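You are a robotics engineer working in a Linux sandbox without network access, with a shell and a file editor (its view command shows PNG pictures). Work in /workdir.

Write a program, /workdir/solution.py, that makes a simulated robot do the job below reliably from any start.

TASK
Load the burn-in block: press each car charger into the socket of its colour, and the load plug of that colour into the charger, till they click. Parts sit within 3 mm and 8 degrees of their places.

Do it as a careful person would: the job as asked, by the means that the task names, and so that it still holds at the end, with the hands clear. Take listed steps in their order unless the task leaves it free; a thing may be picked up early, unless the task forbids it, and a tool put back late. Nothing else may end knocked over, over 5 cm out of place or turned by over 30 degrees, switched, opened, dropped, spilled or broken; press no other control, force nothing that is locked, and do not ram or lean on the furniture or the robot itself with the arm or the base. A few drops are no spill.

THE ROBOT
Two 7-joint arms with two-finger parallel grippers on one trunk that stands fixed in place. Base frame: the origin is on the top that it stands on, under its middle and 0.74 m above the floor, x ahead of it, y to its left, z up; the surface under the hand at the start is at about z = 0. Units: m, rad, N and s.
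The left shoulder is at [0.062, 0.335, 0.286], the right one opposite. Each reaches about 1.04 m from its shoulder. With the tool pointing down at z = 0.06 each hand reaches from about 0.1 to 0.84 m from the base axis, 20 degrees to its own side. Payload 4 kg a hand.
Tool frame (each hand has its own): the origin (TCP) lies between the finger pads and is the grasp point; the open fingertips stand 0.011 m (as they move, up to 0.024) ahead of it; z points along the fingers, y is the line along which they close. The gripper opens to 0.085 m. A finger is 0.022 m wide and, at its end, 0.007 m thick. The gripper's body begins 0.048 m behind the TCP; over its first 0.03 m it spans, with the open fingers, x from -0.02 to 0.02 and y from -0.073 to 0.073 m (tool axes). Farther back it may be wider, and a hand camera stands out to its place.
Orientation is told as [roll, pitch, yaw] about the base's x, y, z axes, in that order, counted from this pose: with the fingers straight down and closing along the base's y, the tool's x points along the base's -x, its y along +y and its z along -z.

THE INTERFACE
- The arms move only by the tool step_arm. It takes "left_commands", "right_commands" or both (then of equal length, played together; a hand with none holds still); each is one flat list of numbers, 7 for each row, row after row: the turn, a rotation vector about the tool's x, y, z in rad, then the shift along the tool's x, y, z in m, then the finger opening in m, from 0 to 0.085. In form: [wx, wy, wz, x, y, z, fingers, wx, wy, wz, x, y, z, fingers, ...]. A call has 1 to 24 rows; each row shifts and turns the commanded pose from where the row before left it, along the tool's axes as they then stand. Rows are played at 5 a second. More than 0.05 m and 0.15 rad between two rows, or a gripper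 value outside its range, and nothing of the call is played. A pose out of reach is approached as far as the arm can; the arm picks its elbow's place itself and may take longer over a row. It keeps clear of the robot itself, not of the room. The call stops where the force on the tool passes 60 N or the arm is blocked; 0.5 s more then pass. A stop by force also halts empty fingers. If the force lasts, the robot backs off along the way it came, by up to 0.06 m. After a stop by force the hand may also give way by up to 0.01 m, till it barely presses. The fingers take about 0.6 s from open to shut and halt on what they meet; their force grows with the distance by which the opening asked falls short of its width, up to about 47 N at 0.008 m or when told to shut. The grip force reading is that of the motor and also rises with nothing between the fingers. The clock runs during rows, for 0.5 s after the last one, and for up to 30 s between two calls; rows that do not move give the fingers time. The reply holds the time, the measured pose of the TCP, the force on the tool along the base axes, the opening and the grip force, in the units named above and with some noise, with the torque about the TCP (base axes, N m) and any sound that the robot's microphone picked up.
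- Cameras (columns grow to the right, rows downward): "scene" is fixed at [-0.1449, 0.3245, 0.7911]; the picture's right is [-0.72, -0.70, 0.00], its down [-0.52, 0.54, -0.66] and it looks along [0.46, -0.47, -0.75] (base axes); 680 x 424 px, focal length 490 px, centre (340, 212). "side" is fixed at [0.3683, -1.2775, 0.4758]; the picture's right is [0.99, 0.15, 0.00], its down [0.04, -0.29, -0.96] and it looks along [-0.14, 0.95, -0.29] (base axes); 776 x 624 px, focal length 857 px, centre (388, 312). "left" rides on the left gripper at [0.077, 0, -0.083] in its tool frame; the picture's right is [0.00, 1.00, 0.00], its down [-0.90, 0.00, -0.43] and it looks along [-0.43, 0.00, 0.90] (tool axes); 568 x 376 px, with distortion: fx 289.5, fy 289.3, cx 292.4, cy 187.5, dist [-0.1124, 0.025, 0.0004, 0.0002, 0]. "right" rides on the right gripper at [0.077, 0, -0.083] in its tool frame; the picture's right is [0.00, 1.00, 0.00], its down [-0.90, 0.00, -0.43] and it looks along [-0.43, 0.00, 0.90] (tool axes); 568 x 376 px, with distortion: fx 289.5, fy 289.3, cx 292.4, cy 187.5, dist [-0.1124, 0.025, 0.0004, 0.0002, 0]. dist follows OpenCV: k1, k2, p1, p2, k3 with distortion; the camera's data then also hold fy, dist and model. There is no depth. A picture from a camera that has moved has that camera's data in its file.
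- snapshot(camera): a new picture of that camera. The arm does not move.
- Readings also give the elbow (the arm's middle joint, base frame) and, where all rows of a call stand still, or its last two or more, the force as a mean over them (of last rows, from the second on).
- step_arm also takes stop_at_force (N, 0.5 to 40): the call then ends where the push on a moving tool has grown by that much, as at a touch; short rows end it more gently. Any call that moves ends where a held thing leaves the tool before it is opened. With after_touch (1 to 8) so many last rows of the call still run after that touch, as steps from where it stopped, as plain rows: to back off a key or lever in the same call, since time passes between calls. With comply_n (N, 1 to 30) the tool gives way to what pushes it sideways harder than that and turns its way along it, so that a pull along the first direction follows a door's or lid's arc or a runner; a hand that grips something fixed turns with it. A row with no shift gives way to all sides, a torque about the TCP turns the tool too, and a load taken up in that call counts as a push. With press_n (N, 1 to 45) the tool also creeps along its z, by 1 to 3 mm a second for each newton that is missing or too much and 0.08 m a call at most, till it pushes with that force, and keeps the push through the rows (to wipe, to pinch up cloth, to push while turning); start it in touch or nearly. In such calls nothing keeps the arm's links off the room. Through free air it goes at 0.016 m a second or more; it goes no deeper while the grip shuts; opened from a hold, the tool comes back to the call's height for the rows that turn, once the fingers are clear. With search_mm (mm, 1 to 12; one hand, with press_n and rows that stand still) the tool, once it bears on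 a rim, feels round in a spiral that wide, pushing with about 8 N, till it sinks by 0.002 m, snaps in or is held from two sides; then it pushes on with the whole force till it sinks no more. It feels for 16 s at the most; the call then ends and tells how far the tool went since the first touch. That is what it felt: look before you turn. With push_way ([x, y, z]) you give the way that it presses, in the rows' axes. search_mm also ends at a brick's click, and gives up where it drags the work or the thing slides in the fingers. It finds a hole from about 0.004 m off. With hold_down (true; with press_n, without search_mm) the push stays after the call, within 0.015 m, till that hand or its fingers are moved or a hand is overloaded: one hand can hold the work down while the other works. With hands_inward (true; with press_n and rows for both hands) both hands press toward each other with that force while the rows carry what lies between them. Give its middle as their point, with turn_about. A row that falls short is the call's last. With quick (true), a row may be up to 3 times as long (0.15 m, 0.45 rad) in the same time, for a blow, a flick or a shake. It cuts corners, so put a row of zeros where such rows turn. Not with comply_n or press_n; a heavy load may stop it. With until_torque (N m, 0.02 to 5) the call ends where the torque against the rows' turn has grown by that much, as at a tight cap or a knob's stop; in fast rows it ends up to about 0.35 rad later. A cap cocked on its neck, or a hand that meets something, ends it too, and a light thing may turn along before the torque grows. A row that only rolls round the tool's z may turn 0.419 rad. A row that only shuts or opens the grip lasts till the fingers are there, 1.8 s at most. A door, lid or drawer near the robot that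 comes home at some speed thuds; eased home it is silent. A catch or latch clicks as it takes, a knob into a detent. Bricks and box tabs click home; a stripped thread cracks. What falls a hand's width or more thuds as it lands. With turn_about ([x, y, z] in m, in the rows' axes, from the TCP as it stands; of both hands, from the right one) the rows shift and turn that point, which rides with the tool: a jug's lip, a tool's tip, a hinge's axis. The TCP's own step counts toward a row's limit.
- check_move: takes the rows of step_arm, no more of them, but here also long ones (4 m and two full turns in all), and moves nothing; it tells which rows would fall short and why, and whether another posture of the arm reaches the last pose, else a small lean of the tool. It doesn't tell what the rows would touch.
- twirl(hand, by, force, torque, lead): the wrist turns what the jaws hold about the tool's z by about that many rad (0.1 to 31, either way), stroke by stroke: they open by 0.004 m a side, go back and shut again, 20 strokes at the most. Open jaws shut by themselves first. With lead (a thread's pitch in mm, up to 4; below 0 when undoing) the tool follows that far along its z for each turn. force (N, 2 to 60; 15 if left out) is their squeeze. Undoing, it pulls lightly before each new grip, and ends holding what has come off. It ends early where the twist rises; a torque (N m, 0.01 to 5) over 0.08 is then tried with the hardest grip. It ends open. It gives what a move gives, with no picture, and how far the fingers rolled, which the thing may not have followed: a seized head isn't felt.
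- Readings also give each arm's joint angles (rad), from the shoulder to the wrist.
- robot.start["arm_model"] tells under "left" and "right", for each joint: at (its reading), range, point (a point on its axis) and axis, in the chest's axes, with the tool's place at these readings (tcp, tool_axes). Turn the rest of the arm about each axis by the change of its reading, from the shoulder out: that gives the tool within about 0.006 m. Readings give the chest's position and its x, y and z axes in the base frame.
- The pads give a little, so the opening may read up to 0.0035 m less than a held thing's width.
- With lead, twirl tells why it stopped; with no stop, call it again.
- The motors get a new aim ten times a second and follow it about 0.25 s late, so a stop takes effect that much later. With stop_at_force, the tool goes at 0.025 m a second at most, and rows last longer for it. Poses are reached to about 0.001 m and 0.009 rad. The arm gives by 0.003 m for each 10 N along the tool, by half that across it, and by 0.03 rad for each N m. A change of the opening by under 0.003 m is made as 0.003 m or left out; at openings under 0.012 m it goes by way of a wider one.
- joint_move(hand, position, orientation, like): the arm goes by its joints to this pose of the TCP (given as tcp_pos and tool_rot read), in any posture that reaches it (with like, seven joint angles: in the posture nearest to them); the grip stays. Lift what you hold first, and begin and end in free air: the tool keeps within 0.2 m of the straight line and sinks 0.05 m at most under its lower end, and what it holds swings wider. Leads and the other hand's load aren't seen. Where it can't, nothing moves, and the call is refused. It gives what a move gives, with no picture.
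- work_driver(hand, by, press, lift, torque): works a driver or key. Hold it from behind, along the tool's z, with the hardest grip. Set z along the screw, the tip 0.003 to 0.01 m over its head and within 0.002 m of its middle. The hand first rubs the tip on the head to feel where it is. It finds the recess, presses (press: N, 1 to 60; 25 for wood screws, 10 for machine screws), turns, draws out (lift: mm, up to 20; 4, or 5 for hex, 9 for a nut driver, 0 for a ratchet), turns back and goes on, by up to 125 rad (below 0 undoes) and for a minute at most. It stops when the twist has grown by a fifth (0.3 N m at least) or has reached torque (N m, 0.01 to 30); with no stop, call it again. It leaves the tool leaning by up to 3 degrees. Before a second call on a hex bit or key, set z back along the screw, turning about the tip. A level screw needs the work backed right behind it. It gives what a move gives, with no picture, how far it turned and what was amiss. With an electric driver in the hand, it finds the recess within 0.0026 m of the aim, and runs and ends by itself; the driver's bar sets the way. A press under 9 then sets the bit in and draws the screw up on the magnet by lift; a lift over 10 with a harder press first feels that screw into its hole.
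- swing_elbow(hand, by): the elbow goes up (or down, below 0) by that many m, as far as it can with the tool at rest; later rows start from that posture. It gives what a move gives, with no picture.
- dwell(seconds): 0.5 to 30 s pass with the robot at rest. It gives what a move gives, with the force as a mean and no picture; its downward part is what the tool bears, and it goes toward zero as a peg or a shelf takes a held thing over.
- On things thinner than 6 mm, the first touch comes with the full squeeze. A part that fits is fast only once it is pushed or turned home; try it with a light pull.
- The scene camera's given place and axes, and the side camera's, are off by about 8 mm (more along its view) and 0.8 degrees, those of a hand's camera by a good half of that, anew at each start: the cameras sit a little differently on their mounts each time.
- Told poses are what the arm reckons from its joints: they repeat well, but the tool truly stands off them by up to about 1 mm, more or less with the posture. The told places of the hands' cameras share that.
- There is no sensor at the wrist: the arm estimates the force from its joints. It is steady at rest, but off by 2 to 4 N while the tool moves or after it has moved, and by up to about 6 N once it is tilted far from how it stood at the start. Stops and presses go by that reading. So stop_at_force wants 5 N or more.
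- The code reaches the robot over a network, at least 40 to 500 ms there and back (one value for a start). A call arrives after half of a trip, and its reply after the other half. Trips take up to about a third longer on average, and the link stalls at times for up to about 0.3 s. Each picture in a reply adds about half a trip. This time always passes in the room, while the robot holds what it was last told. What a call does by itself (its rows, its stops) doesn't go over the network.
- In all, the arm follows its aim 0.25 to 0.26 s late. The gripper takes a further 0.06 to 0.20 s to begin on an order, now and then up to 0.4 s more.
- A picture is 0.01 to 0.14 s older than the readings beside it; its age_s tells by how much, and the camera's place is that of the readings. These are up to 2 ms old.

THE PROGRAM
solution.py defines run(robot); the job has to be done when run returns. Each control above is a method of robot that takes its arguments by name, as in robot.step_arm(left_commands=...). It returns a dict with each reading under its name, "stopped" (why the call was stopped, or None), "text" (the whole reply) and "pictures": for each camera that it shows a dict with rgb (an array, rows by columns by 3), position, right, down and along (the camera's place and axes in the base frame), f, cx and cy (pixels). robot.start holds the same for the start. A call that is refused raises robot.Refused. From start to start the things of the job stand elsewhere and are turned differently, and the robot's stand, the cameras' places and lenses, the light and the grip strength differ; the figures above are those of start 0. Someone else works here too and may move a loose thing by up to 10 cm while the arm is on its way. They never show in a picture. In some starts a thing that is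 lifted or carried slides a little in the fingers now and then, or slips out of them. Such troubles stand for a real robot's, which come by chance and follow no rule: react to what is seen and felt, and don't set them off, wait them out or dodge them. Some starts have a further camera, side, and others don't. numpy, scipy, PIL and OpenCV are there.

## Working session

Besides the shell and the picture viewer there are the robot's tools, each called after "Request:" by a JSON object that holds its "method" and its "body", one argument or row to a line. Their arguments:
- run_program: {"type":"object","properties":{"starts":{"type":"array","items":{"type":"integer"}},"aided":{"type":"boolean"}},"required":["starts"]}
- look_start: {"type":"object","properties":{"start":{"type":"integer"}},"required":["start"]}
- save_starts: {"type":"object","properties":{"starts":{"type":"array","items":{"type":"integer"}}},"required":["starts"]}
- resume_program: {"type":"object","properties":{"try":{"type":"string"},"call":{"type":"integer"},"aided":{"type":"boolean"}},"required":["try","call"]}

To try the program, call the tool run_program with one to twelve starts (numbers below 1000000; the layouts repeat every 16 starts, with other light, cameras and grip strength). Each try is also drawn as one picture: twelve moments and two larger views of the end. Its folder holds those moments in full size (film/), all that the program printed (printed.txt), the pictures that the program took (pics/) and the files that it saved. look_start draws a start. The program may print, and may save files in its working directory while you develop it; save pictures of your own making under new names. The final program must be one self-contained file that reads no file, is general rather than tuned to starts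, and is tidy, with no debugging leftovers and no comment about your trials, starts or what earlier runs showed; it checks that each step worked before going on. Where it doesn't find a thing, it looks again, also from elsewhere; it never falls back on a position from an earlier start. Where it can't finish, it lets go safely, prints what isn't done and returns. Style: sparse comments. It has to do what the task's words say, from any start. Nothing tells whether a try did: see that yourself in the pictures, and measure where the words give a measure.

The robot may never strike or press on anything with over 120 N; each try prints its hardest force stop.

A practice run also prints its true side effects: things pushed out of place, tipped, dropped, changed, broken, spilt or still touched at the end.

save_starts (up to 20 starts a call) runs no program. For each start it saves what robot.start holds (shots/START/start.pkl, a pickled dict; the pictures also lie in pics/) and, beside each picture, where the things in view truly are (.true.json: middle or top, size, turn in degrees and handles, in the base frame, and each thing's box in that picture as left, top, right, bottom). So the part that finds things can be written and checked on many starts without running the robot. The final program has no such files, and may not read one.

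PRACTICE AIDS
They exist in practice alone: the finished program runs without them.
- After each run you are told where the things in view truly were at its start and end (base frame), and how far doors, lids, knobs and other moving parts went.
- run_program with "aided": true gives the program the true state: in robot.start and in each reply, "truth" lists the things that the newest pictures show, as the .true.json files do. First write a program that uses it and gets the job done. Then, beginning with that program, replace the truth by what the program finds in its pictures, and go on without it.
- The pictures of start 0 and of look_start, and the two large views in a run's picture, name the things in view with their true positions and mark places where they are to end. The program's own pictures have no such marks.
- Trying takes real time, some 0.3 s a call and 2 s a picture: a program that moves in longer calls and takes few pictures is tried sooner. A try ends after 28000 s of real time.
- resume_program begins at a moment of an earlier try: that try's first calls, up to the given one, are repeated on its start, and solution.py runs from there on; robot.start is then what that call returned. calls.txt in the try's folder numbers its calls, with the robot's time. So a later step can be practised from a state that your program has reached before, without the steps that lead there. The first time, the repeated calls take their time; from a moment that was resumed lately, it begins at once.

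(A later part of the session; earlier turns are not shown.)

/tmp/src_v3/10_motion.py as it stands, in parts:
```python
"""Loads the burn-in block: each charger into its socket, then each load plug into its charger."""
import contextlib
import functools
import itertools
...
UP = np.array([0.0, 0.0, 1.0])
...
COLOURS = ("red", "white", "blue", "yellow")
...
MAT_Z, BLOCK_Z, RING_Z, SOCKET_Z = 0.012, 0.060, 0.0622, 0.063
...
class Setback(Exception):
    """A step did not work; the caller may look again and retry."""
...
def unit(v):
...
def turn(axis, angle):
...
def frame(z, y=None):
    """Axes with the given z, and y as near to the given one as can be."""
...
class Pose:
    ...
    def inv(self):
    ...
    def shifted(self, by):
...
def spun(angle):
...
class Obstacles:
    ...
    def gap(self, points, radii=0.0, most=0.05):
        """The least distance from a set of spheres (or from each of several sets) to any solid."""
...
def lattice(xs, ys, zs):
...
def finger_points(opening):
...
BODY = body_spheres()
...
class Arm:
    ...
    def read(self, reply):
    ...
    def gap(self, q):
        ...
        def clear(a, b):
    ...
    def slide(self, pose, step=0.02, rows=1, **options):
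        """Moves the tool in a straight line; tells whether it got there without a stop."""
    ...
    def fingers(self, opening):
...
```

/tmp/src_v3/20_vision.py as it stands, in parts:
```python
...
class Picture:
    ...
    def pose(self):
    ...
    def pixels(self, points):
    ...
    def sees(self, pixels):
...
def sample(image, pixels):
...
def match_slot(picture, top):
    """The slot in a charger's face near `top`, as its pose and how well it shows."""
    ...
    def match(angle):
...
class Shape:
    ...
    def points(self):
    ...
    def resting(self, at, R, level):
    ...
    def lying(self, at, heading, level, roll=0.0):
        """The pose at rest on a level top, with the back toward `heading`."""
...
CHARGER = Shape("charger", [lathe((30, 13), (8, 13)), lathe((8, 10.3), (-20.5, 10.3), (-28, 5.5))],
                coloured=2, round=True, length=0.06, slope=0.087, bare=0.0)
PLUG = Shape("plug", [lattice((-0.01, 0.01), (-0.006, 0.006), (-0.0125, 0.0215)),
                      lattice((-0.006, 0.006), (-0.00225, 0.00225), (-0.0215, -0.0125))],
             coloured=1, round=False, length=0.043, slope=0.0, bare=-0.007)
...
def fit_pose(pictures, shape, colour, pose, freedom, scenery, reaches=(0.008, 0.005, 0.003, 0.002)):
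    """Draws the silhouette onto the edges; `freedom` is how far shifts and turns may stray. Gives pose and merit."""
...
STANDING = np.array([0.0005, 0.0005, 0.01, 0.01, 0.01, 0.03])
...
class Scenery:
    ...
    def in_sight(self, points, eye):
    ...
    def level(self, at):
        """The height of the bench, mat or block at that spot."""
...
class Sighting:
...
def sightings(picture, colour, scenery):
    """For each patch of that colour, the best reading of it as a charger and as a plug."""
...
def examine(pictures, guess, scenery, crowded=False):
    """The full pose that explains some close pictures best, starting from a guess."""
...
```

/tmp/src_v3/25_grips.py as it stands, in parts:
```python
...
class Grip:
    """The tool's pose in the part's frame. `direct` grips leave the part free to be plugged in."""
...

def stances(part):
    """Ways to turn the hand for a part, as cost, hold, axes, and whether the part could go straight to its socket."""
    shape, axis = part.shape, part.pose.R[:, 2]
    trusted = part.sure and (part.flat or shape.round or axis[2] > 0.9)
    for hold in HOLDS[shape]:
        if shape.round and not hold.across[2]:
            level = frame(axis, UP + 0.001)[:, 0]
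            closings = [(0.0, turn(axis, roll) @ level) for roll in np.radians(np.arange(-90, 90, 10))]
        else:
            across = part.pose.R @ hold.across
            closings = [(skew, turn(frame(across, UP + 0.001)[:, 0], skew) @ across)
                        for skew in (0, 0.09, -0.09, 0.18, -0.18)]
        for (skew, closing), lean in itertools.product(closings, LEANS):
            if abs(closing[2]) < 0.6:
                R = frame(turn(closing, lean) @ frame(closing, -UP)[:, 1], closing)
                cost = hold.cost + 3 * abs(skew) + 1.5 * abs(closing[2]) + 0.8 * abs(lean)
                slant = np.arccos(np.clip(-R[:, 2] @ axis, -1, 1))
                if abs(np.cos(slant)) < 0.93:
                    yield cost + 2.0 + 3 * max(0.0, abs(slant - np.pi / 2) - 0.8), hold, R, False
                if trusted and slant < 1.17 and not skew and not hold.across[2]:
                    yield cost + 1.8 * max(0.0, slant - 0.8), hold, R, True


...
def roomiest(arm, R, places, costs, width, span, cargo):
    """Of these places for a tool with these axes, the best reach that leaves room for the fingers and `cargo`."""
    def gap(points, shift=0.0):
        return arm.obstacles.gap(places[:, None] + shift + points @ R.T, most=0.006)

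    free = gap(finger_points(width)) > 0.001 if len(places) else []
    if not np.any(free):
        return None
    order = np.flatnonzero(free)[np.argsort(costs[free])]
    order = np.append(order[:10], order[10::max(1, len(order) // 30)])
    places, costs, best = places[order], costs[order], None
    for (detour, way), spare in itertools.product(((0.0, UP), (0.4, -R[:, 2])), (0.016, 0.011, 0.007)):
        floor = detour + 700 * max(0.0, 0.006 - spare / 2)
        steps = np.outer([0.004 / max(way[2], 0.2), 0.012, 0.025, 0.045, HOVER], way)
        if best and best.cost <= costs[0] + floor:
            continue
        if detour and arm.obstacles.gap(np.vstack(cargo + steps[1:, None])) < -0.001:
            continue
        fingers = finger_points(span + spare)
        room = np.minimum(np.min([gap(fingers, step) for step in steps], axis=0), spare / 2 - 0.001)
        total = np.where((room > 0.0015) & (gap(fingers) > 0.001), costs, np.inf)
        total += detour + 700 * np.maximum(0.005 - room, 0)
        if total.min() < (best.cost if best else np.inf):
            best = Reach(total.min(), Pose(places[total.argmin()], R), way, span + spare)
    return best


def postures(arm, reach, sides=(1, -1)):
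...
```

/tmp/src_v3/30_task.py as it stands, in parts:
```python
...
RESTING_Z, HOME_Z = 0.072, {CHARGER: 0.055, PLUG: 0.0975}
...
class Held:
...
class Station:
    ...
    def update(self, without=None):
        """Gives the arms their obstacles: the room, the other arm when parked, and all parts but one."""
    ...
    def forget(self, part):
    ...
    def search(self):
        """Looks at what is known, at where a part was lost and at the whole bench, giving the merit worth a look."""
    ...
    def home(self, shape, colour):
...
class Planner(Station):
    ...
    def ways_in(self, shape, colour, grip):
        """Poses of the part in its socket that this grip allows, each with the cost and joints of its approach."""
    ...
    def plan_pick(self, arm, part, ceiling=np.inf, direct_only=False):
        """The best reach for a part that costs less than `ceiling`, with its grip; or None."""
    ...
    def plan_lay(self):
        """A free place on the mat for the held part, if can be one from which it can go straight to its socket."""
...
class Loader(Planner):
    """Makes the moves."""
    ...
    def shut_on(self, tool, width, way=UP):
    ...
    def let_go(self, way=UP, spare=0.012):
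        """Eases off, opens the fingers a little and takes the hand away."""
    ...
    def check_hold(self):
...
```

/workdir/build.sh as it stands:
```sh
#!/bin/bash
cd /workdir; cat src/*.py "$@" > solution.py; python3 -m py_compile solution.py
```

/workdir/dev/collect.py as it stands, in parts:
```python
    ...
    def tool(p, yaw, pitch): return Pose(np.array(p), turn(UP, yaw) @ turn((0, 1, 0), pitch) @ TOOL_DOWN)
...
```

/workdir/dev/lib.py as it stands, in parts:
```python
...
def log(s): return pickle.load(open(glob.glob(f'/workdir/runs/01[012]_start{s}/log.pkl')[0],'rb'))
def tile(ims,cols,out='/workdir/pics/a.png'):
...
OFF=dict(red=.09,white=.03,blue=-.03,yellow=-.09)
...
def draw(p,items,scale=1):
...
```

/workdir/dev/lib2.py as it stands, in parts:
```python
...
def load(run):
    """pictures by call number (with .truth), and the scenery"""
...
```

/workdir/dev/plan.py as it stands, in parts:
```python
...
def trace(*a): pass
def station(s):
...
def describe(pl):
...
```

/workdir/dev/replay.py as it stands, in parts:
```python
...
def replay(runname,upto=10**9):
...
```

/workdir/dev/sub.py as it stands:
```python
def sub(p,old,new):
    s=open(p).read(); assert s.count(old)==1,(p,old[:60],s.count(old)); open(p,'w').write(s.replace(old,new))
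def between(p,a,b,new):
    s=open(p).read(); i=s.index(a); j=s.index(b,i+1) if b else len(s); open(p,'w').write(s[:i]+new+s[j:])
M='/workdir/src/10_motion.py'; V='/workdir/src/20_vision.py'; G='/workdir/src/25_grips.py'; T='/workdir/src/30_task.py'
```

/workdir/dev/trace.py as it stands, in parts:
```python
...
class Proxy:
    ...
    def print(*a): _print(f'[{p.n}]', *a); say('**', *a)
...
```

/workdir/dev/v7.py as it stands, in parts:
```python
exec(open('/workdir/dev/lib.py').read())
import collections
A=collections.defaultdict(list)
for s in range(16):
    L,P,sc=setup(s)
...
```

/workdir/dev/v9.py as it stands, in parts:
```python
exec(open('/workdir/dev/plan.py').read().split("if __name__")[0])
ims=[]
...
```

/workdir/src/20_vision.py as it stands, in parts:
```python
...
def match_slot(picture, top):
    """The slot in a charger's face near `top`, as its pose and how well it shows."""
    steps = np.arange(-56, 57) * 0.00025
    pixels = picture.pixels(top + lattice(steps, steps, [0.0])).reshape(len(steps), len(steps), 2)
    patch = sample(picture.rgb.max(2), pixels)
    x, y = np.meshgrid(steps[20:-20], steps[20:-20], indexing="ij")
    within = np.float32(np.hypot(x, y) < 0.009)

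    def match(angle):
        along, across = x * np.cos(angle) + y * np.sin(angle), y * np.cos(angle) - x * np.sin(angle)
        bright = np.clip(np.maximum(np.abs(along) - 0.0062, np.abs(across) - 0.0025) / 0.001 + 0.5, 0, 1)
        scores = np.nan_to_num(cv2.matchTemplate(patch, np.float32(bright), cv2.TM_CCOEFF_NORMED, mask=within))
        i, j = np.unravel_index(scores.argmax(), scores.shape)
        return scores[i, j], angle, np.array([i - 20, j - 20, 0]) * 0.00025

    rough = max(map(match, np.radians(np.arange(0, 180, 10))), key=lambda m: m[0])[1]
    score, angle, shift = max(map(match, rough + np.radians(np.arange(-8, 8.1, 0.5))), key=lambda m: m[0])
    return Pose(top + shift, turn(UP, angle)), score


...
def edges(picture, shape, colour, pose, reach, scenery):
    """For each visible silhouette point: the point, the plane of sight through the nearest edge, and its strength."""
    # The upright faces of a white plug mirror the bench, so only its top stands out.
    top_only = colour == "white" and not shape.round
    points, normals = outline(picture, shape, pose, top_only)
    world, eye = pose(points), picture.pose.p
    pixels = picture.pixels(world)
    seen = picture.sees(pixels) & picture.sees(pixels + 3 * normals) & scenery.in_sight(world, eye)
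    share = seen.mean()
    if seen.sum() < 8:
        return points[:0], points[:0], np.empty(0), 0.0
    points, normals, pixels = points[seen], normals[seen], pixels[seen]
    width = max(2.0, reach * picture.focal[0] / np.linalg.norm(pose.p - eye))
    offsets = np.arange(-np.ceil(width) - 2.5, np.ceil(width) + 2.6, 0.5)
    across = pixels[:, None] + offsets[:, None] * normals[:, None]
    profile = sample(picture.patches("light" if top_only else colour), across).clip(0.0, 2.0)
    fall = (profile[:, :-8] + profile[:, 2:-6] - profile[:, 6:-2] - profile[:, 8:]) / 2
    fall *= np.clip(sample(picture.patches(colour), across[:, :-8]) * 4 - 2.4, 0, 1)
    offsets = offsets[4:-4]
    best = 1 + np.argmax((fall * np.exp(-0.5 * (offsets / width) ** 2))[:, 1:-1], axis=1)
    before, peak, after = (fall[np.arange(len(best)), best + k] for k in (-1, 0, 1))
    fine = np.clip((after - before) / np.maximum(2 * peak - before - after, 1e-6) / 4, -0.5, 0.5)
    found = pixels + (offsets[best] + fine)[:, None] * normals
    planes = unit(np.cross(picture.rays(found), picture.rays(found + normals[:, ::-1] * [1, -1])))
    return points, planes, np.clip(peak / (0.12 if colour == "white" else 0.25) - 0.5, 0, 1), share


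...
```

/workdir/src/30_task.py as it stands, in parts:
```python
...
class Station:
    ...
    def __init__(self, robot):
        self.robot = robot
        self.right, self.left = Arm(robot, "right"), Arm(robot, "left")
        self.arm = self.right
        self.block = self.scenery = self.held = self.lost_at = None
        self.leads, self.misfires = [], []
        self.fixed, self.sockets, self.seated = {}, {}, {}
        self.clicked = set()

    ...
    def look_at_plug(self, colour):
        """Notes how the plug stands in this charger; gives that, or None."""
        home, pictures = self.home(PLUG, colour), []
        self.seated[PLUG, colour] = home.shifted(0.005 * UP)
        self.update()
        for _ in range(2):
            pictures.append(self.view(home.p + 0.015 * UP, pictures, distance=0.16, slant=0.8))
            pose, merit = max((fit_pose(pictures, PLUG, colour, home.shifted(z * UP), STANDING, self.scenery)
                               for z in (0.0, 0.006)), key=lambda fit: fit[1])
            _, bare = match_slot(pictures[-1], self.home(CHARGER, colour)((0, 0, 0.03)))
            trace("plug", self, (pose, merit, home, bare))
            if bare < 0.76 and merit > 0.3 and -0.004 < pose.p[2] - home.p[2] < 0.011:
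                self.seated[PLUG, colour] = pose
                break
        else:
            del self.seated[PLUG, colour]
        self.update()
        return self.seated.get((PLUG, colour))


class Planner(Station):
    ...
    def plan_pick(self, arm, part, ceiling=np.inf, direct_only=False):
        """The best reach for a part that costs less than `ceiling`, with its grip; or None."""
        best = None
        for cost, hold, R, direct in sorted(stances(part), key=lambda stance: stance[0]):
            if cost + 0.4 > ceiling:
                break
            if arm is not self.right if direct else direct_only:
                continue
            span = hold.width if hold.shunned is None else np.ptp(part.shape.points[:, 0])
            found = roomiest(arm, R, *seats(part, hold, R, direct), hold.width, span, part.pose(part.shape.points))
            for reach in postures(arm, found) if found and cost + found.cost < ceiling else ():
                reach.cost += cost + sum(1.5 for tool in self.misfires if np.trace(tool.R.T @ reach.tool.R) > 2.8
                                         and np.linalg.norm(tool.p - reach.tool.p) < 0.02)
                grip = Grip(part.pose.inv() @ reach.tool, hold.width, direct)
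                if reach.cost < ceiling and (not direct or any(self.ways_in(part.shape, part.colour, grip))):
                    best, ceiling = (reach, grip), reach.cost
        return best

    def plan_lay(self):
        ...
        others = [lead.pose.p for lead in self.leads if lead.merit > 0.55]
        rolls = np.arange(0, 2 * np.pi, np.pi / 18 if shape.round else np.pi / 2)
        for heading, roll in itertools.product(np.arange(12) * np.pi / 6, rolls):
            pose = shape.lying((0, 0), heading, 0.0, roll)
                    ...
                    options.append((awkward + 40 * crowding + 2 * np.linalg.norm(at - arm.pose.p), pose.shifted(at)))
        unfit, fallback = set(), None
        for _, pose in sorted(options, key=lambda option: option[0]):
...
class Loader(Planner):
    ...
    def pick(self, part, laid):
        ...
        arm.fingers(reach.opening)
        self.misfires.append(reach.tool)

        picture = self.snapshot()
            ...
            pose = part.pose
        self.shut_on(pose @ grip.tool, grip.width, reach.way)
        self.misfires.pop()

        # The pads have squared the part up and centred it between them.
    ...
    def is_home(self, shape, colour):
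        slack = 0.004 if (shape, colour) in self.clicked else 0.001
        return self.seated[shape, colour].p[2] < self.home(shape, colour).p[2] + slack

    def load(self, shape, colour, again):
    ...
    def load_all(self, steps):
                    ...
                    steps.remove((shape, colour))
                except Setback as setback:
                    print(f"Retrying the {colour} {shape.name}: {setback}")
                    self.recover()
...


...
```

```bash
cd /workdir && grep -v refused runs/021_start17/trace.txt | tail -34 | head -20 | cut -c1-200; cat dev/replay.py; cat dev/lib.py
```

```text
[299 t599] study red plug n2 m0.00 flat ? (217.1,-511.3,18.0) None
[301 t602] study red plug n1 m0.83 flat sure (233.8,-457.6,18.0) true load plug(0.2,-2.4,-0.0) tilt 90
[301 t602] plan right D 1.1 w20+16 lean45v tool-in-part (-0.0,19.8,19.8)
[304 t610] check m0.90 moved 1.5
[311 t632] hover red plug w20.1 err (-0.0,0.1,2.0) tilt 0 yaw -89.0
[312 t635] above red plug w20.1 err (-0.1,0.4,1.7) tilt 0 yaw -89.0
[318 t643] pressed True 11.1:-0 7.8:-0 5.9:4 5.7:10 2.6:10 -0.7:11 side [2. 2.]
[324 t652] plug m0.69 (-0.1,0.1,-0.6) slot 0.67
[328 t664] study white plug n1 m0.97 flat sure (352.9,-279.9,18.0) true load plug(1.1,-0.1,-0.0) tilt 90
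[328 t664] plan right s 3.3 w43+16 lean0v tool-in-part (3.0,16.8,0.0)
[331 t671] check m0.96 moved 0.2
[345 t695] study white plug n1 m0.98 flat sure (409.8,-278.6,18.0) true load plug(1.2,-0.4,-0.0) tilt 90
[345 t695] plan right D 1.2 w20+16 lean45v tool-in-part (0.0,19.8,19.8)
[348 t701] check m0.98 moved 0.8
[356 t722] hover white plug w20.1 err (-0.2,-0.3,0.4) tilt 0 yaw -90.0
[357 t726] above white plug w20.1 err (-0.0,0.2,0.6) tilt 0 yaw -90.0
[364 t735] pressed True 10.5:0 8.2:2 6.5:6 6.4:14 4.1:14 2.8:18 -0.9:17 side [ 1. -2.]
[370 t744] plug m0.71 (-0.0,0.1,-0.9) slot 0.66
** ^^^^^^^^^^
  File "solution.py", line 885, in fit
"""replay(run, upto): runs src against logged replies; raises Diverged with the call that differs."""
exec(open('/workdir/dev/lib.py').read())
class Diverged(BaseException): pass
class Refused(Exception): pass
class Replay:
    Refused=Refused
    def __init__(s,run,upto=10**9):
        d=pickle.load(open(glob.glob(f'/workdir/runs/{run}*/log.pkl')[0],'rb'))
        s.start=d['start']; s.calls=[l for l in d['log'] if 'call' in l]; s.i=0; s.upto=upto; s.n=0
    def __getattr__(s,name):
        def call(**kw):
            if s.i>=len(s.calls): raise Diverged('end')
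            l=s.calls[s.i]
            same=l['call']==name and all(np.allclose(kw[k],l['args'][k],atol=2e-3) for k in kw if k not in('hand','camera','orientation'))
            if not same or l['n']>s.upto: raise Diverged(l['n'],name,kw,l['call'],l['args'])
            s.i+=1; s.n=l['n']
            if 'refused' in l: raise Refused(l['refused'])
            return l['reply']
        return call
ST=[]
def trace(tag,st,data):
    if not ST: ST.append(st)
def replay(runname,upto=10**9):
    try: run(Replay(runname,upto))
    except Diverged as e: return ST[0],e.args
import glob,pickle,sys,os
src=''.join(open(f).read() for f in sorted(glob.glob('/workdir/src/*.py')))
exec(compile(src,'/workdir/solution.py','exec'))
def log(s): return pickle.load(open(glob.glob(f'/workdir/runs/01[012]_start{s}/log.pkl')[0],'rb'))
def tile(ims,cols,out='/workdir/pics/a.png'):
    h=max(i.shape[0] for i in ims);w=max(i.shape[1] for i in ims)
    W=np.zeros((h*((len(ims)+cols-1)//cols),w*cols,3),np.uint8)
    for k,i in enumerate(ims): W[k//cols*h:k//cols*h+i.shape[0],k%cols*w:k%cols*w+i.shape[1]]=i
    cv2.imwrite(out,W[:,:,::-1])
class FakeArm:
    def __init__(s): s.mount=Pose(np.zeros(3)); s.width=0.085
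def pictures(L,arm=None):
    arm=arm or FakeArm(); out=[]
    for l in L:
        d=l['pic']; cam=Pose(np.array(d['position']),frame(d['along'],d['down']))
        arm.pose=cam@Pose(CAMERA_AT,CAMERA_AXES).inv(); arm.width=l['width']
        out.append(Picture(d,arm))
    return arm,out
def true_block(L):
    for l in L:
        for t in l['truth']:
            if t['name']=='burn-in block': return t
OFF=dict(red=.09,white=.03,blue=-.03,yellow=-.09)
def cal(arm,P):
    obs=[(p,c,o) for p in P[:12] for c,o in rings_in(p).items() if c!='white']
    c0=np.mean([fit_circle(p.on_level(o,RING_Z))[0]-[0,OFF[c]] for p,c,o in obs],0)
    def res(x):
        arm.mount=Pose(np.zeros(3)).nudged(x[:6])
        r=[]
        for p,c,o in obs:
            m=fit_circle(p.on_level(o,RING_Z+x[9]))[0]
            r+=list((m-x[6:8]-OFF[c]*np.array([-np.sin(x[8]),np.cos(x[8])]))/0.0005)
        return np.r_[r,x[:3]/0.004,x[3:6]/0.008,x[9]/0.0015]
    f=least_squares(res,np.r_[np.zeros(6),c0,0,0],loss='soft_l1',x_scale=0.001); res(f.x)
    return Pose(np.r_[f.x[6:8],f.x[9]],turn(UP,f.x[8]))
def setup(s):
    L=log(s); arm,P=pictures(L); block=cal(arm,P)
    peds=[rod((0.062,y,0),(0.062,y,0.33),0.05) for y in (-.335,.335)]
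    return L,P,Scenery(block,room_solids(block)+stand_solids()+peds)
def draw(p,items,scale=1):
    im=np.ascontiguousarray(np.uint8(cv2.resize(p.rgb,None,fx=scale,fy=scale,interpolation=cv2.INTER_CUBIC).clip(0,255)))
    for shape,pose,text in items:
        for pc in shape.pieces:
            h=cv2.convexHull(np.int32(((p.pixels(pose(pc))+.5)*scale-.5)*16))
            cv2.polylines(im,[h],True,(255,0,255),1,cv2.LINE_AA,4)
        if text: cv2.putText(im,text,tuple(np.int32(p.pixels(pose.p)*scale+[10,-20]).tolist()),0,0.45,(255,255,0))
    return im
def wire(p,solids,scale=2):
    im=np.ascontiguousarray(np.uint8(cv2.resize(p.rgb**0.8*3,None,fx=scale,fy=scale,interpolation=cv2.INTER_CUBIC).clip(0,255)))
    for s in solids:
        hx,hy,hz=s.half; r=s.rounding; ring=[]
        for k,(sx,sy) in enumerate(((1,1),(-1,1),(-1,-1),(1,-1))):
            for a in np.linspace(0,np.pi/2,7)+k*np.pi/2: ring.append((sx*(hx-r)+r*np.cos(a),sy*(hy-r)+r*np.sin(a)))
        ring=np.array(ring+ring[:1]); ring=np.vstack([np.linspace(a,b,12) for a,b in zip(ring[:-1],ring[1:])])
        for z,col in ((hz,(255,0,255)),(-hz,(0,255,255))):
            X=s.pose(np.c_[ring,np.full(len(ring),z)]); 
            if z<0: X[:,2]=np.maximum(X[:,2],0.012 if hx<0.1 and abs(X[:,0].mean())>0.15 else 0)
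            ok=p.pose.inv()(X)[:,2]>0.03
            if ok.sum()>1: cv2.polylines(im,[np.int32(((p.pixels(X[ok])+.5)*scale-.5)*16)],False,col,1,cv2.LINE_AA,4)
    return im
```

```bash
cd /workdir && cat > /tmp/r1.py <<'EOF'
exec(open('/workdir/dev/replay.py').read())
import traceback
d=pickle.load(open('/workdir/runs/021_start17/log.pkl','rb'))
print([ (l['n'],l.get('call') or l.get('tag')) for l in d['log'][-8:]])
P,sc,_=None,None,None
exec(open('/workdir/dev/lib2.py').read())
P,sc,d=load('021_start17')
n=max(P); p=P[n]()
for colour in COLOURS:
    try:
        S=sightings(p,colour,sc)
    except Exception: traceback.print_exc(); continue
    for s in S:
        print(colour,s.shape.name,np.round(s.pose.p,3),round(s.merit,2))
        try: e=examine([p],s,sc)
        except Exception:
            tb=sys.exc_info()[2]
            while tb.tb_next:
                tb=tb.tb_next
                if tb.tb_frame.f_code.co_name=='fit_pose': L=tb.tb_frame.f_locals; print(L['pose'],L['reach'],L['freedom'],L['strayed'],p.pose.p)
tile([draw(p,[],1)],1)
EOF
OMP_NUM_THREADS=1 python /tmp/r1.py
```

```text
[(368, 'joint_move'), (369, 'step_arm'), (370, 'snapshot'), (370, 'plug'), (371, 'joint_move'), (372, 'snapshot'), (373, 'joint_move'), (374, 'snapshot')]
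blue plug [ 0.437 -0.472  0.018] 0.85
blue charger [ 0.454 -0.471  0.042] 0.63
Pose(p=array([ 0.46600657, -0.47185386,  0.06527085]), R=array([[-0.06445957,  0.89288903, -0.44563902],
       [ 0.99745407,  0.07129761, -0.00142403],
       [ 0.03050149, -0.44459625, -0.89521161]])) 0.003 [0.02 0.02 0.01 0.4  0.4  1.  ] [ 1.17932830e-02 -6.65058590e-04  2.33554439e-02 -3.98402285e-03
 -2.48853240e-02  1.34043090e-01  1.30753457e-05] [ 0.52348796 -0.47130535  0.18129624]
```

```bash
cd /workdir && cat > dev/s1.py <<'EOF'
# collects slot patches with true yaw
exec(open('/workdir/dev/lib2.py').read())
import re
out=[]
steps = np.arange(-56, 57) * 0.00025
for f in sorted(sum((glob.glob(f'/workdir/runs/{a}*/log.pkl') for a in sys.argv[1:]),[])):
    run=f.split('/')[-2]; P,sc,d=load(run)
    prep=[l for l in d['log'] if l.get('tag')=='prepared'][0]
    for l in d['log']:
        if l.get('tag') in('slot','turned'):
            n=l['n'] if l['tag']=='slot' else l['n']-1
            if n not in P: continue
            p=P[n]()
            T=[t for t in p.truth if t['name']=='car charger' and t['centre'][2]>0.05 and t['tilt']<5]
            if not T: continue
            aim=p.pose.R@unit([0,-0.15,1])
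            if l['tag']=='turned': t=min(T,key=lambda t:np.linalg.norm(np.array(t['centre'])-p.tool.p))
            else: t=min(T,key=lambda t:np.linalg.norm(np.array(t['centre'])-p.pose.p)+ (0 if t['centre'][2]>0.06 else 0.03))
            top=np.array(t['centre'])+0.03*UP
            px=p.pixels(top + lattice(steps, steps, [0.0])).reshape(len(steps), len(steps), 2)
            if not p.sees(px[56,56]): continue
            out.append(dict(run=run,n=n,tag=l['tag'],yaw=t['yaw'],z=top[2],patch=sample(p.rgb,px),eye=p.pose.p-top))
pickle.dump(out,open('/tmp/slots.pkl','wb')); print(len(out))
tile([np.uint8(o['patch']) for o in out[:120]],15)
EOF
OMP_NUM_THREADS=1 python dev/s1.py 019 020 021
```

```text
330
```

View /workdir/pics/a.png

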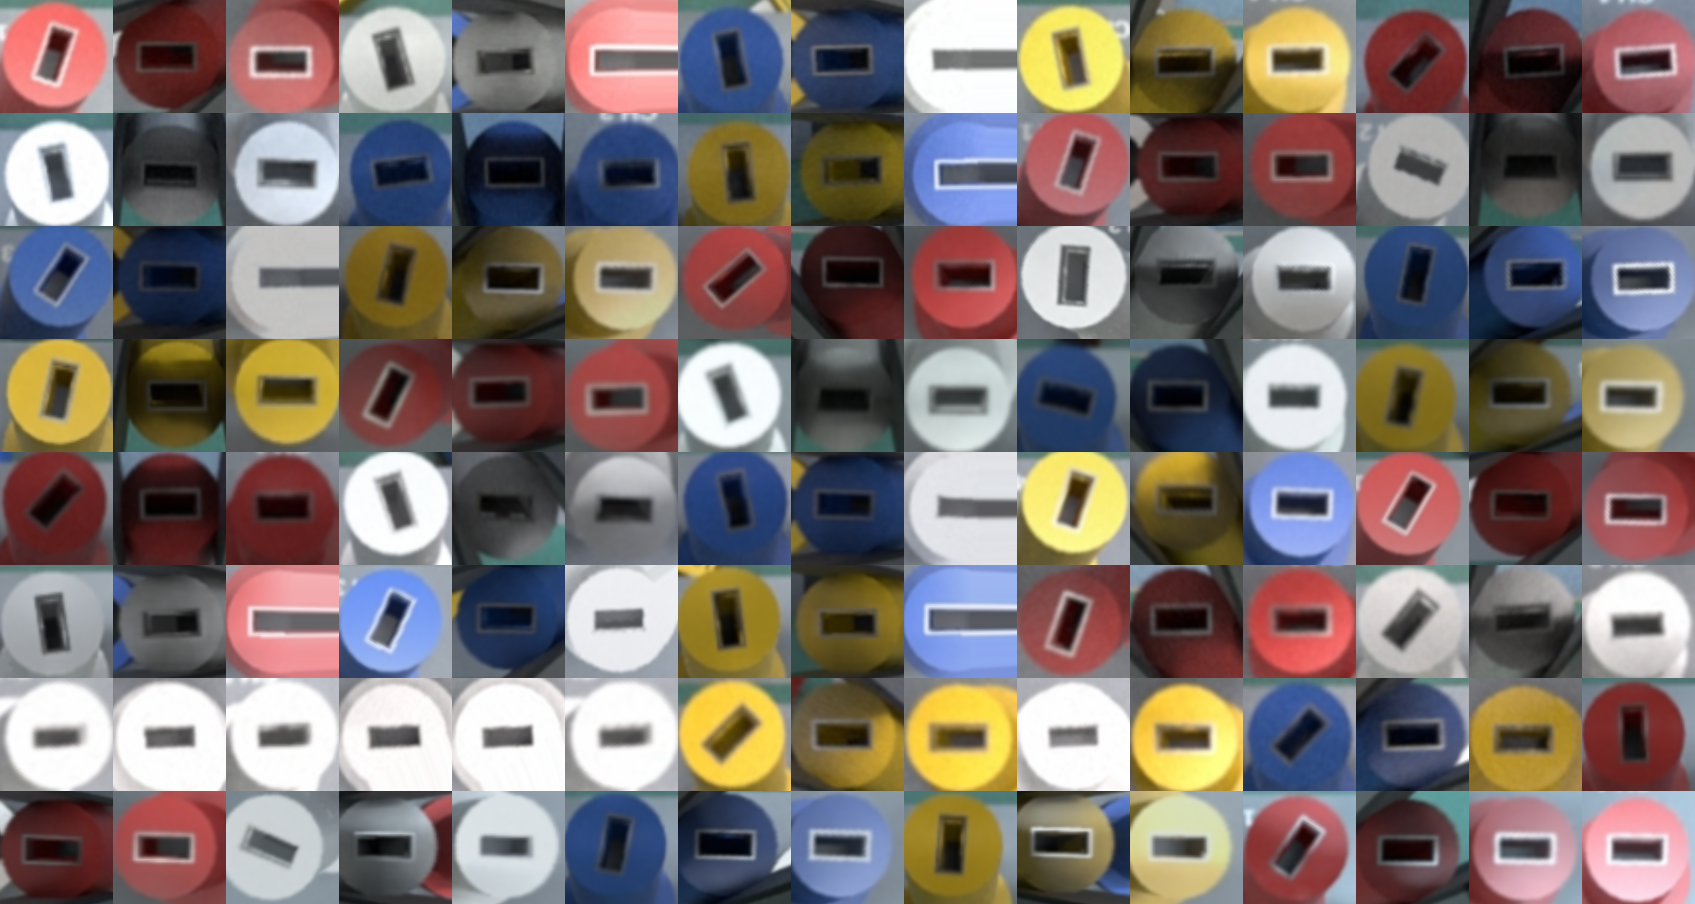

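```bash
cd /workdir && cat > dev/s2.py <<'EOF'
exec(open('/workdir/dev/lib.py').read())
O=pickle.load(open('/tmp/slots.pkl','rb'))
class FP:
    def __init__(s,patch): s.rgb=patch
    def pixels(s,pts): pts=np.asarray(pts); return pts[...,1::-1]/0.00025+56
def sharp(picture,slot,L=0.0055,W=0.0045,ends=True):
    def energy(angle):
        pose=slot@spun(angle); e=0
        for xs,ys,ax in ((np.linspace(-L,L,23),np.arange(-W,W+1e-6,0.00025),0),(np.arange(-0.0085,0.0086,0.00025),np.linspace(-0.002,0.002,9),1))[:1+ends]:
            patch=sample(picture.rgb,picture.pixels(pose(lattice(xs,ys,[0.0]))).reshape(len(xs),len(ys),2))
            e+=(np.diff(patch.mean(ax),axis=0)**2).sum()*(1,0.4)[ax]
        return e
    A=np.radians(np.arange(-8,8.1,0.5)); E=np.array([energy(a) for a in A])
    return A[E.argmax()]
rows=[]
for o in O:
    if np.linalg.norm(o['eye'])>0.19 and o['tag']=='slot': continue
    p=FP(o['patch']); slot,score=match_slot(p,np.zeros(3))
    a0=np.degrees(np.arctan2(slot.R[1,0],slot.R[0,0]))
    w=lambda a:(a-o['yaw']+90)%180-90
    rows.append((o['tag']=='turned',score,w(a0),w(a0+np.degrees(sharp(p,slot))),w(a0+np.degrees(sharp(p,slot,ends=False))),w(a0+np.degrees(sharp(p,slot,L=0.0065)))))
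R=np.array(rows,float)
for t in (0,1):
    r=R[(R[:,0]==t)&(R[:,1]>(0.7 if not t else 0.55))]; print(t,len(r),'mean',r[:,2:].mean(0).round(2),'sd',r[:,2:].std(0).round(2),'max',np.abs(r[:,2:]).max(0).round(1))
print(np.sort(R[R[:,0]==1,1]).round(2))
EOF
OMP_NUM_THREADS=1 python dev/s2.py
```

```text
0 225 mean [-0.06  0.09  0.1   0.11] sd [1.02 0.79 0.81 0.75] max [4.  2.5 2.  2. ]
1 105 mean [-0.17  0.11  0.13  0.05] sd [1.34 1.   1.01 1.  ] max [5.  3.  3.5 3. ]
[0.58 0.59 0.59 0.61 0.62 0.63 0.63 0.64 0.64 0.64 0.64 0.65 0.68 0.7
 0.71 0.71 0.72 0.72 0.73 0.74 0.75 0.76 0.76 0.76 0.76 0.77 0.77 0.77
 0.79 0.79 0.79 0.79 0.79 0.79 0.8  0.8  0.8  0.8  0.8  0.81 0.81 0.81
 0.81 0.81 0.82 0.82 0.82 0.83 0.83 0.83 0.83 0.84 0.84 0.85 0.85 0.85
 0.85 0.86 0.86 0.87 0.87 0.87 0.87 0.88 0.88 0.88 0.88 0.89 0.89 0.89
 0.9  0.9  0.9  0.9  0.9  0.9  0.91 0.91 0.91 0.91 0.91 0.91 0.91 0.92
 0.92 0.92 0.92 0.92 0.92 0.92 0.92 0.93 0.93 0.93 0.93 0.93 0.93 0.93
 0.94 0.94 0.94 0.95 0.95 0.95 0.95]
```

```bash
cd /workdir && cat > /tmp/ed.py <<'EOF'
exec(open('/workdir/dev/sub.py').read())
between(V,'    rough = max(map(match,','    return Pose(top + shift, turn(UP, angle)), score','''    def sharpness(angle):
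        strip = Pose(top + shift, turn(UP, angle))(lattice(steps[30:-30:2], steps[38:-38], [0.0]))
        return (np.diff(sample(picture.rgb, picture.pixels(strip).reshape(27, 37, 2)).mean(0), axis=0) ** 2).sum()

    _, rough, shift = max(map(match, np.radians(np.arange(0, 180, 10))), key=lambda m: m[0])
    score, angle, shift = match(max(rough + np.radians(np.arange(-10, 10.1, 0.5)), key=sharpness))
''')
sub(V,'''    seen = picture.sees(pixels) & picture.sees(pixels + 3 * normals) & scenery.in_sight(world, eye)
    share = seen.mean()
    if seen.sum() < 8:
        return points[:0], points[:0], np.empty(0), 0.0
    points,''','''    seen = picture.sees(pixels) & picture.sees(pixels + 3 * normals)
    if seen.any():
        seen &= scenery.in_sight(world, eye)
    if seen.sum() < 8:
        return points[:0], points[:0], np.empty(0), 0.0
    points,''')
sub(V,"- 0.5, 0, 1), share","- 0.5, 0, 1), seen.mean()")
# grips that allow laying down
sub(G,'''def stances(part):''','''def rests(shape, grip):
    """The poses, about the origin, in which a part held so can be laid on a level top."""
    for roll in np.arange(0, 2 * np.pi, np.pi / 18 if shape.round else np.pi / 2):
        pose = shape.lying((0, 0), 0.0, 0.0, roll)
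        tool = pose @ grip.tool
        if (tool.R[2, 2] < -0.25 and abs(tool.R[2, 1]) < 0.4 and (tool(BODY[:, :3])[:, 2] - BODY[:, 3]).min() > 0.01
                and tool(finger_points(grip.width))[:, 2].min() > -0.006):
            yield pose


def stances(part):''')
between(T,'        rolls = np.arange(0, 2 * np.pi, np.pi / 18','        unfit, fallback','''        for heading, rest in itertools.product(np.arange(12) * np.pi / 6, rests(shape, grip)):
            pose = spun(heading) @ rest
            tool = pose @ grip.tool
            awkward = 0.3 * Rotation.from_matrix(tool.R @ arm.pose.R.T).magnitude() + 3 * abs(tool.R[2, 1])
            awkward += tool.R[2, 2] + (0.0 if shape.round else abs(pose.R[2, 0]))
            for x, y in itertools.product((0.125, 0.16), np.arange(-0.15, 0.16, 0.05)):
                at = self.block((x, y, MAT_Z))
                crowding = max([0.0] + [0.11 - np.linalg.norm(at - p) for p in others])
                options.append((awkward + 40 * crowding + 2 * np.linalg.norm(at - arm.pose.p), pose.shifted(at)))
''')
between(T,'                reach.cost += cost + sum(1.5','        return best\n\n    def plan_lay','''                reach.cost += cost + sum(1.5 for tool in self.grips_tried[part.shape, part.colour]
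                                         if np.trace(tool.R.T @ reach.tool.R) > 2.8
                                         and np.linalg.norm(tool.p - reach.tool.p) < 0.02)
                grip = Grip(part.pose.inv() @ reach.tool, hold.width, direct)
                onward = self.ways_in(part.shape, part.colour, grip) if direct else rests(part.shape, grip)
                if reach.cost < ceiling and any(onward):
                    best, ceiling = (reach, grip), reach.cost
''')
sub(T,'        self.leads, self.misfires = [], []\n','        self.leads, self.grips_tried = [], collections.defaultdict(list)\n')
sub(T,'        self.misfires.append(reach.tool)\n','')
sub(T,'''        self.shut_on(pose @ grip.tool, grip.width, reach.way)
        self.misfires.pop()
''','''        self.grips_tried[part.shape, part.colour].append(reach.tool)
        self.shut_on(pose @ grip.tool, grip.width, reach.way)
''')
sub(M,'import contextlib\n','import collections\nimport contextlib\n')
EOF
python /tmp/ed.py && OMP_NUM_THREADS=1 python dev/s2.py; cat dev/plan.py
```

```text
0 225 mean [0.09 0.09 0.1  0.11] sd [0.75 0.79 0.81 0.75] max [2.  2.5 2.  2. ]
1 105 mean [0.13 0.11 0.13 0.05] sd [0.97 1.   1.01 1.  ] max [3.  3.  3.5 3. ]
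[0.58 0.58 0.59 0.61 0.62 0.62 0.63 0.64 0.64 0.64 0.64 0.65 0.68 0.7
 0.71 0.71 0.72 0.72 0.73 0.74 0.75 0.75 0.76 0.76 0.76 0.77 0.77 0.77
 0.79 0.79 0.79 0.79 0.79 0.79 0.79 0.8  0.8  0.8  0.8  0.8  0.81 0.81
 0.81 0.81 0.82 0.82 0.82 0.83 0.83 0.83 0.83 0.83 0.84 0.84 0.85 0.85
 0.85 0.86 0.86 0.87 0.87 0.87 0.87 0.87 0.88 0.88 0.88 0.89 0.89 0.89
 0.89 0.89 0.9  0.9  0.9  0.9  0.9  0.9  0.9  0.91 0.91 0.91 0.91 0.91
 0.91 0.92 0.92 0.92 0.92 0.92 0.92 0.92 0.93 0.93 0.93 0.93 0.93 0.93
 0.93 0.94 0.94 0.95 0.95 0.95 0.95]
exec(open('/workdir/dev/lib.py').read())
import time
class R: pass
def trace(*a): pass
def station(s):
    cache=f'/tmp/station{s}.pkl'
    if not os.path.exists(cache):
        L,P,sc=setup(s); parts=[]
        for i in range(12,28,2):
            c=np.array(L[i]['tag']['centre'])
            S=[x for p in P[i:i+2] for col in COLOURS for x in sightings(p,col,sc) if np.linalg.norm(x.pose.p[:2]-c[:2])<0.025]
            e=max((examine(P[i:i+2],g,sc) for g in best_apart(S,True)),key=lambda x:x.merit)
            parts.append((e.shape.name,e.colour,e.pose.p,e.pose.R,e.merit,e.flat,e.sure,L[i]['tag']))
        pickle.dump((sc.block.p,sc.block.R,parts),open(cache,'wb'))
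    bp,bR,raw=pickle.load(open(cache,'rb')); b=Pose(bp,bR); parts=[]
    for n,c,p,Rm,m,f,su,t in raw:
        e=Sighting(CHARGER if n=='charger' else PLUG,c,Pose(p,Rm),m,f,su); e.truth=t; parts.append(e)
    r=R(); r.start=pickle.load(open(f'/workdir/shots/{s}/start.pkl','rb'))
    st=Loader(r); stand=stand_solids()+[st.right.pedestal(),st.left.pedestal()]
    for a in (st.left,st.right):
        a.obstacles=Obstacles(unseen_solids()); a.parked=a.posture(tool_at(*PARKED[a.name]))[1]
    st.left.q=st.left.parked; st.left.pose=tool_at(*PARKED['left'])
    st.block=b; st.scenery=Scenery(b,room_solids(b)+stand)
    st.sockets={c:b@Pose(np.array([0,y,0]),turn(UP,np.pi/2)) for c,y in OFF.items()}
    for a,o in ((st.right,st.left),(st.left,st.right)): st.fixed[a]=fixture_solids(b)+room_solids(b)+stand+o.solids(o.parked)
    st.leads=parts
    return st,parts
def describe(pl):
    if not pl: return 'NONE'
    r,g=pl
    return f"{'D' if g.direct else 's'} {r.cost:.1f} w{g.width*1000:.0f}+{(r.opening-g.width)*1000:.0f} lean{np.degrees(np.arccos(-r.tool.R[2,2])):.0f}{'^' if r.tool.R[2,0]>0 else 'v'}{'' if r.way[2]>.999 else ' slant'}"
if __name__=='__main__':
  for s in map(int,sys.argv[1:]):
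    st,parts=station(s); out=[]
    for part in sorted(parts,key=lambda p:(p.shape is PLUG,COLOURS.index(p.colour))):
        t0=time.time(); st.update(without=part); pl=st.plan_pick(st.right,part); t1=time.time()
        txt=describe(pl); st.arm=st.right
        h=st.plan_pick(st.left,part,pl[0].cost-2 if pl else np.inf)
        if h: txt+=' LEFT '+describe(h); pl=h; st.arm=st.left
        if pl:
            st.forget(part); st.update(); r,g=pl
            if not g.direct:
                st.arm.q=r.joints; st.arm.pose=r.hover; st.held=Held(part.shape,part.colour,g)
                try: st.plan_lay()
                except Setback as e: txt+=' NOLAY'
            st.seated[part.shape,part.colour]=st.home(part.shape,part.colour)
        out.append(f"{part.colour[0]}{part.shape.name[0]} {txt} [{time.time()-t0:.0f}s]")
    print(s,'|'.join(out),flush=True)
```

```bash
cd /workdir && cat > dev/stress.py <<'EOF'
# random fallen poses: is there a grip, and a place to lay it?
exec(open('/workdir/dev/plan.py').read().split("if __name__")[0])
rng=np.random.default_rng(int(sys.argv[1])); bad=0; N=int(sys.argv[2])
for it in range(N):
    s=rng.integers(16); st,parts=station(s); k=rng.integers(8)
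    order=sorted(parts,key=lambda p:(p.shape is PLUG,COLOURS.index(p.colour)))
    for p in order[:k]: st.forget(p); st.seated[p.shape,p.colour]=st.home(p.shape,p.colour)
    part=order[k]; st.forget(part); st.update(); shape=part.shape; ob=st.right.obstacles
    while True:
        at=part.pose.p+np.append(rng.normal(0,0.05 if shape.round else 0.025,2),0); level=st.scenery.level(at); h=rng.uniform(0,6.28)
        if not np.isfinite(level): continue
        kind=rng.choice(['flat','edge','back'],p=[.85,0,.15] if shape.round else [.5,.35,.15])
        make=lambda at: shape.resting(at,turn(UP,h)@frame(-UP),st.scenery.level(at)) if kind=='back' else shape.lying(at,h,st.scenery.level(at),np.pi/2*(kind=='edge'))
        dense=np.vstack([shape.points]+[(pc+np.roll(pc,len(pc)//2 if shape.round else 1,0))/2 for pc in shape.pieces])
        pose=make(at)
        if ob.gap(pose(dense))<-0.0005: continue
        if shape.round and kind=='flat' and rng.random()<0.6:
            d=np.array([-np.sin(h),np.cos(h),0])*rng.choice([-1,1])
            for _ in range(60):
                at2=at+0.002*d
                if not np.isfinite(st.scenery.level(at2)) or ob.gap(make(at2)(dense))<-0.0005: break
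                at=at2
            pose=make(at)
        break
    part=Sighting(shape,part.colour,pose,1.0,kind!='back',True); st.leads.append(part); st.update(without=part); t0=time.time()
    pl=st.plan_pick(st.right,part); txt=describe(pl); st.arm=st.right
    hh=st.plan_pick(st.left,part,pl[0].cost-2 if pl else np.inf)
    if hh: txt+=' LEFT '+describe(hh); pl=hh; st.arm=st.left
    if pl:
        st.forget(part); st.update(); r,g=pl
        if not g.direct:
            st.arm.q=r.joints; st.arm.pose=r.hover; st.held=Held(shape,part.colour,g)
            try: st.plan_lay()
            except Setback as e: txt+=' NOLAY'
    if not pl or 'NOLAY' in txt:
        bad+=1; print(s,shape.name,kind,'block',np.round(st.block.inv()(pose.p)*1000),'base',np.round(pose.p*1000),round(np.degrees(h)),txt,f'[{time.time()-t0:.0f}s]',flush=True)
print('bad',bad,'of',N)
EOF
export OMP_NUM_THREADS=1; (timeout 560 python dev/stress.py 1 150 > /tmp/st1.txt 2>&1 &) ; timeout 560 python dev/stress.py 2 150 > /tmp/st2.txt 2>&1; sleep 5; cat /tmp/st1.txt /tmp/st2.txt
```

```text
bad 0 of 150
bad 0 of 150
```

```bash
cd /workdir && python - <<'EOF'
import re,glob,numpy as np
C=[];P=[];B=[];Mr=[]
for f in glob.glob('runs/02[01]*/trace.txt'):
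    L=open(f).read().split('\n'); last=False
    for l in L:
        if ' pressed ' in l: last='True' in l
        m=re.search(r'\] slot ([\d.]+) \(([-\d.]+),([-\d.]+),([-\d.]+)\)',l)
        if m and last: C.append([float(x) for x in m.groups()]); last=False
        m=re.search(r'\] plug m([\d.]+) \(([-\d.]+),([-\d.]+),([-\d.]+)\) slot ([\d.]+)',l)
        if m and last: P.append([float(x) for x in m.groups()]); last=False
        elif m: B.append([float(x) for x in m.groups()])
for n,A in (('charger',C),('plug',P),('bare',B)):
    A=np.array(A); print(n,len(A)); print(np.percentile(A,[0,5,50,95,100],axis=0).round(2))
EOF
```

```text
charger 72
[[ 0.86 -0.5  -0.5  82.1 ]
 [ 0.89 -0.09 -0.39 82.92]
 [ 0.93  0.5   0.   85.05]
 [ 0.98  1.    0.8  87.89]
 [ 0.98  1.3   1.3  88.9 ]]
plug 70
[[ 0.62 -0.4  -0.5  -2.3   0.41]
 [ 0.67 -0.2  -0.3  -1.86  0.5 ]
 [ 0.74  0.    0.   -0.95  0.62]
 [ 0.94  0.2   0.45  0.45  0.71]
 [ 0.97  0.4   0.6   1.3   0.75]]
bare 20
[[ 0.04 -0.1  -0.1  -7.7   0.87]
 [ 0.05 -0.1  -0.1  -7.22  0.91]
 [ 0.07  0.    0.    7.15  0.94]
 [ 0.17  0.1   0.1  12.8   0.97]
 [ 0.18  0.1   0.1  14.7   0.98]]
```

```bash
cd /workdir && cat > dev/s3.py <<'EOF'
exec(open('/workdir/dev/lib2.py').read())
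rows=[]
for f in sorted(sum((glob.glob(f'/workdir/runs/{a}*/log.pkl') for a in sys.argv[1:]),[])):
    run=f.split('/')[-2]; P,sc,d=load(run)
    for l in d['log']:
        if l.get('tag')=='plug' and l['n'] in P:
            p=P[l['n']]()
            col=min(OFF,key=lambda c:abs(np.linalg.norm(sc.block((0,OFF[c],0.1125))-p.pose.p)-0.16))
            so=sc.block@Pose(np.array([0,OFF[col],0]))@spun(np.pi/2); home=so.shifted(HOME_Z[PLUG]*UP)
            pose,merit=max((fit_pose([p],PLUG,col,home.shifted(z*UP),STANDING,sc) for z in (0,0.006)),key=lambda f:f[1])
            _,bare=match_slot(p,so((0,0,0.085)))
            there=any(t['name']=='load plug' and np.linalg.norm(np.array(t['centre'])-home.p)<0.012 for t in p.truth)
            rows.append((there,col=='white',merit,bare,(pose.p-home.p)[2]*1000))
R=np.array(rows,float)
for t in (1,0):
    for w in (0,1):
        r=R[(R[:,0]==t)&(R[:,1]==w)]; print('there',t,'white',w,len(r)); print(np.percentile(r[:,2:],[0,5,50,95,100],axis=0).round(2).T)
EOF
OMP_NUM_THREADS=1 python dev/s3.py 018 019 020 021
```

```text
there 1 white 0 83
[[ 0.62  0.66  0.71  0.76  0.77]
 [ 0.41  0.5   0.6   0.69  0.72]
 [-2.33 -1.76 -0.83  0.3   1.08]]
there 1 white 1 28
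[[ 0.71  0.8   0.92  0.97  0.97]
 [ 0.48  0.49  0.58  0.69  0.75]
 [-2.23 -1.54 -0.51  0.57  1.31]]
there 0 white 0 41
[[  0.04   0.04   0.11   0.29   0.3 ]
 [  0.79   0.91   0.94   0.97   0.98]
 [-28.57 -26.14  -2.2   12.68  14.69]]
there 0 white 1 29
[[  0.     0.     0.1    0.36   0.41]
 [  0.82   0.86   0.9    0.97   0.97]
 [-14.5  -10.62   0.    15.09  23.75]]
```

```bash
cd /workdir && cat > /tmp/ed.py <<'EOF'
exec(open('/workdir/dev/sub.py').read())
sub(T,"if bare < 0.76 and merit > 0.3 and -0.004 <","if merit > max(0.35, bare - 0.28) and -0.005 <")
sub(T,'''        slack = 0.004 if (shape, colour) in self.clicked else 0.001
        return self.seated[shape, colour].p[2] < self.home(shape, colour).p[2] + slack
''','''        return self.seated[shape, colour].p[2] < self.home(shape, colour).p[2] + (0.007 if shape is CHARGER else 0.003)
''')
sub(T,'''                except Setback as setback:
                    print(f"Retrying''','''                except Exception as setback:
                    print(f"Retrying''')
sub(T,'''    except Setback as setback:
        print(f"Stopped''','''    except Exception as setback:
        print(f"Stopped''')
EOF
python /tmp/ed.py && cat > dev/hurt.py <<'EOF'


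# ---- dev only: makes trouble of my own, to try the recovery
import random
_fetch, _press, _read = Loader.fetch, Loader.press, Arm.read
HURT = {}
def hurt(st):
    if not HURT:
        keys = list(itertools.product((CHARGER, PLUG), COLOURS))
        random.Random(int(st.robot.start['right_tcp_pos'][0] * 1e4)).shuffle(keys)
        HURT.update(zip(keys, ['drop', 'drop', 'drop', 'short', 'deaf', None, None, None]))
    return HURT
def fetch(self, shape, colour):
    tool = _fetch(self, shape, colour)
    if hurt(self)[shape, colour] == 'drop':
        HURT[shape, colour] = None; print('HURT drop', colour, shape.name)
        self.arm.slide(self.arm.aim.shifted(np.array([random.Random(self.robot.n).uniform(-0.02, 0.06), random.Random(self.robot.n + 1).uniform(-0.03, 0.03), -0.01])))
        self.arm.fingers(0.06); self.arm.fingers(0.0); self.check_hold()
    return tool
def press(self, key, home_z, light=False):
    h = hurt(self)[key]
    if h == 'short':
        HURT[key] = None; print('HURT short', key[1], key[0].name)
        self.arm.slide(self.arm.aim.shifted((home_z + (0.012 if key[0] is CHARGER else 0.002) - self.arm.aim.p[2]) * UP), step=0.004)
        self.let_go(); raise Setback('test')
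    if h == 'deaf':
        print('HURT deaf', key[1], key[0].name)
        def read(arm, reply): _read(arm, reply); arm.sounds.clear()
        Arm.read = read
    _press(self, key, home_z, light)
    Arm.read = _read
Loader.fetch, Loader.press = fetch, press
EOF
./build.sh dev/trace.py dev/hurt.py
```

```text
(no output)
```

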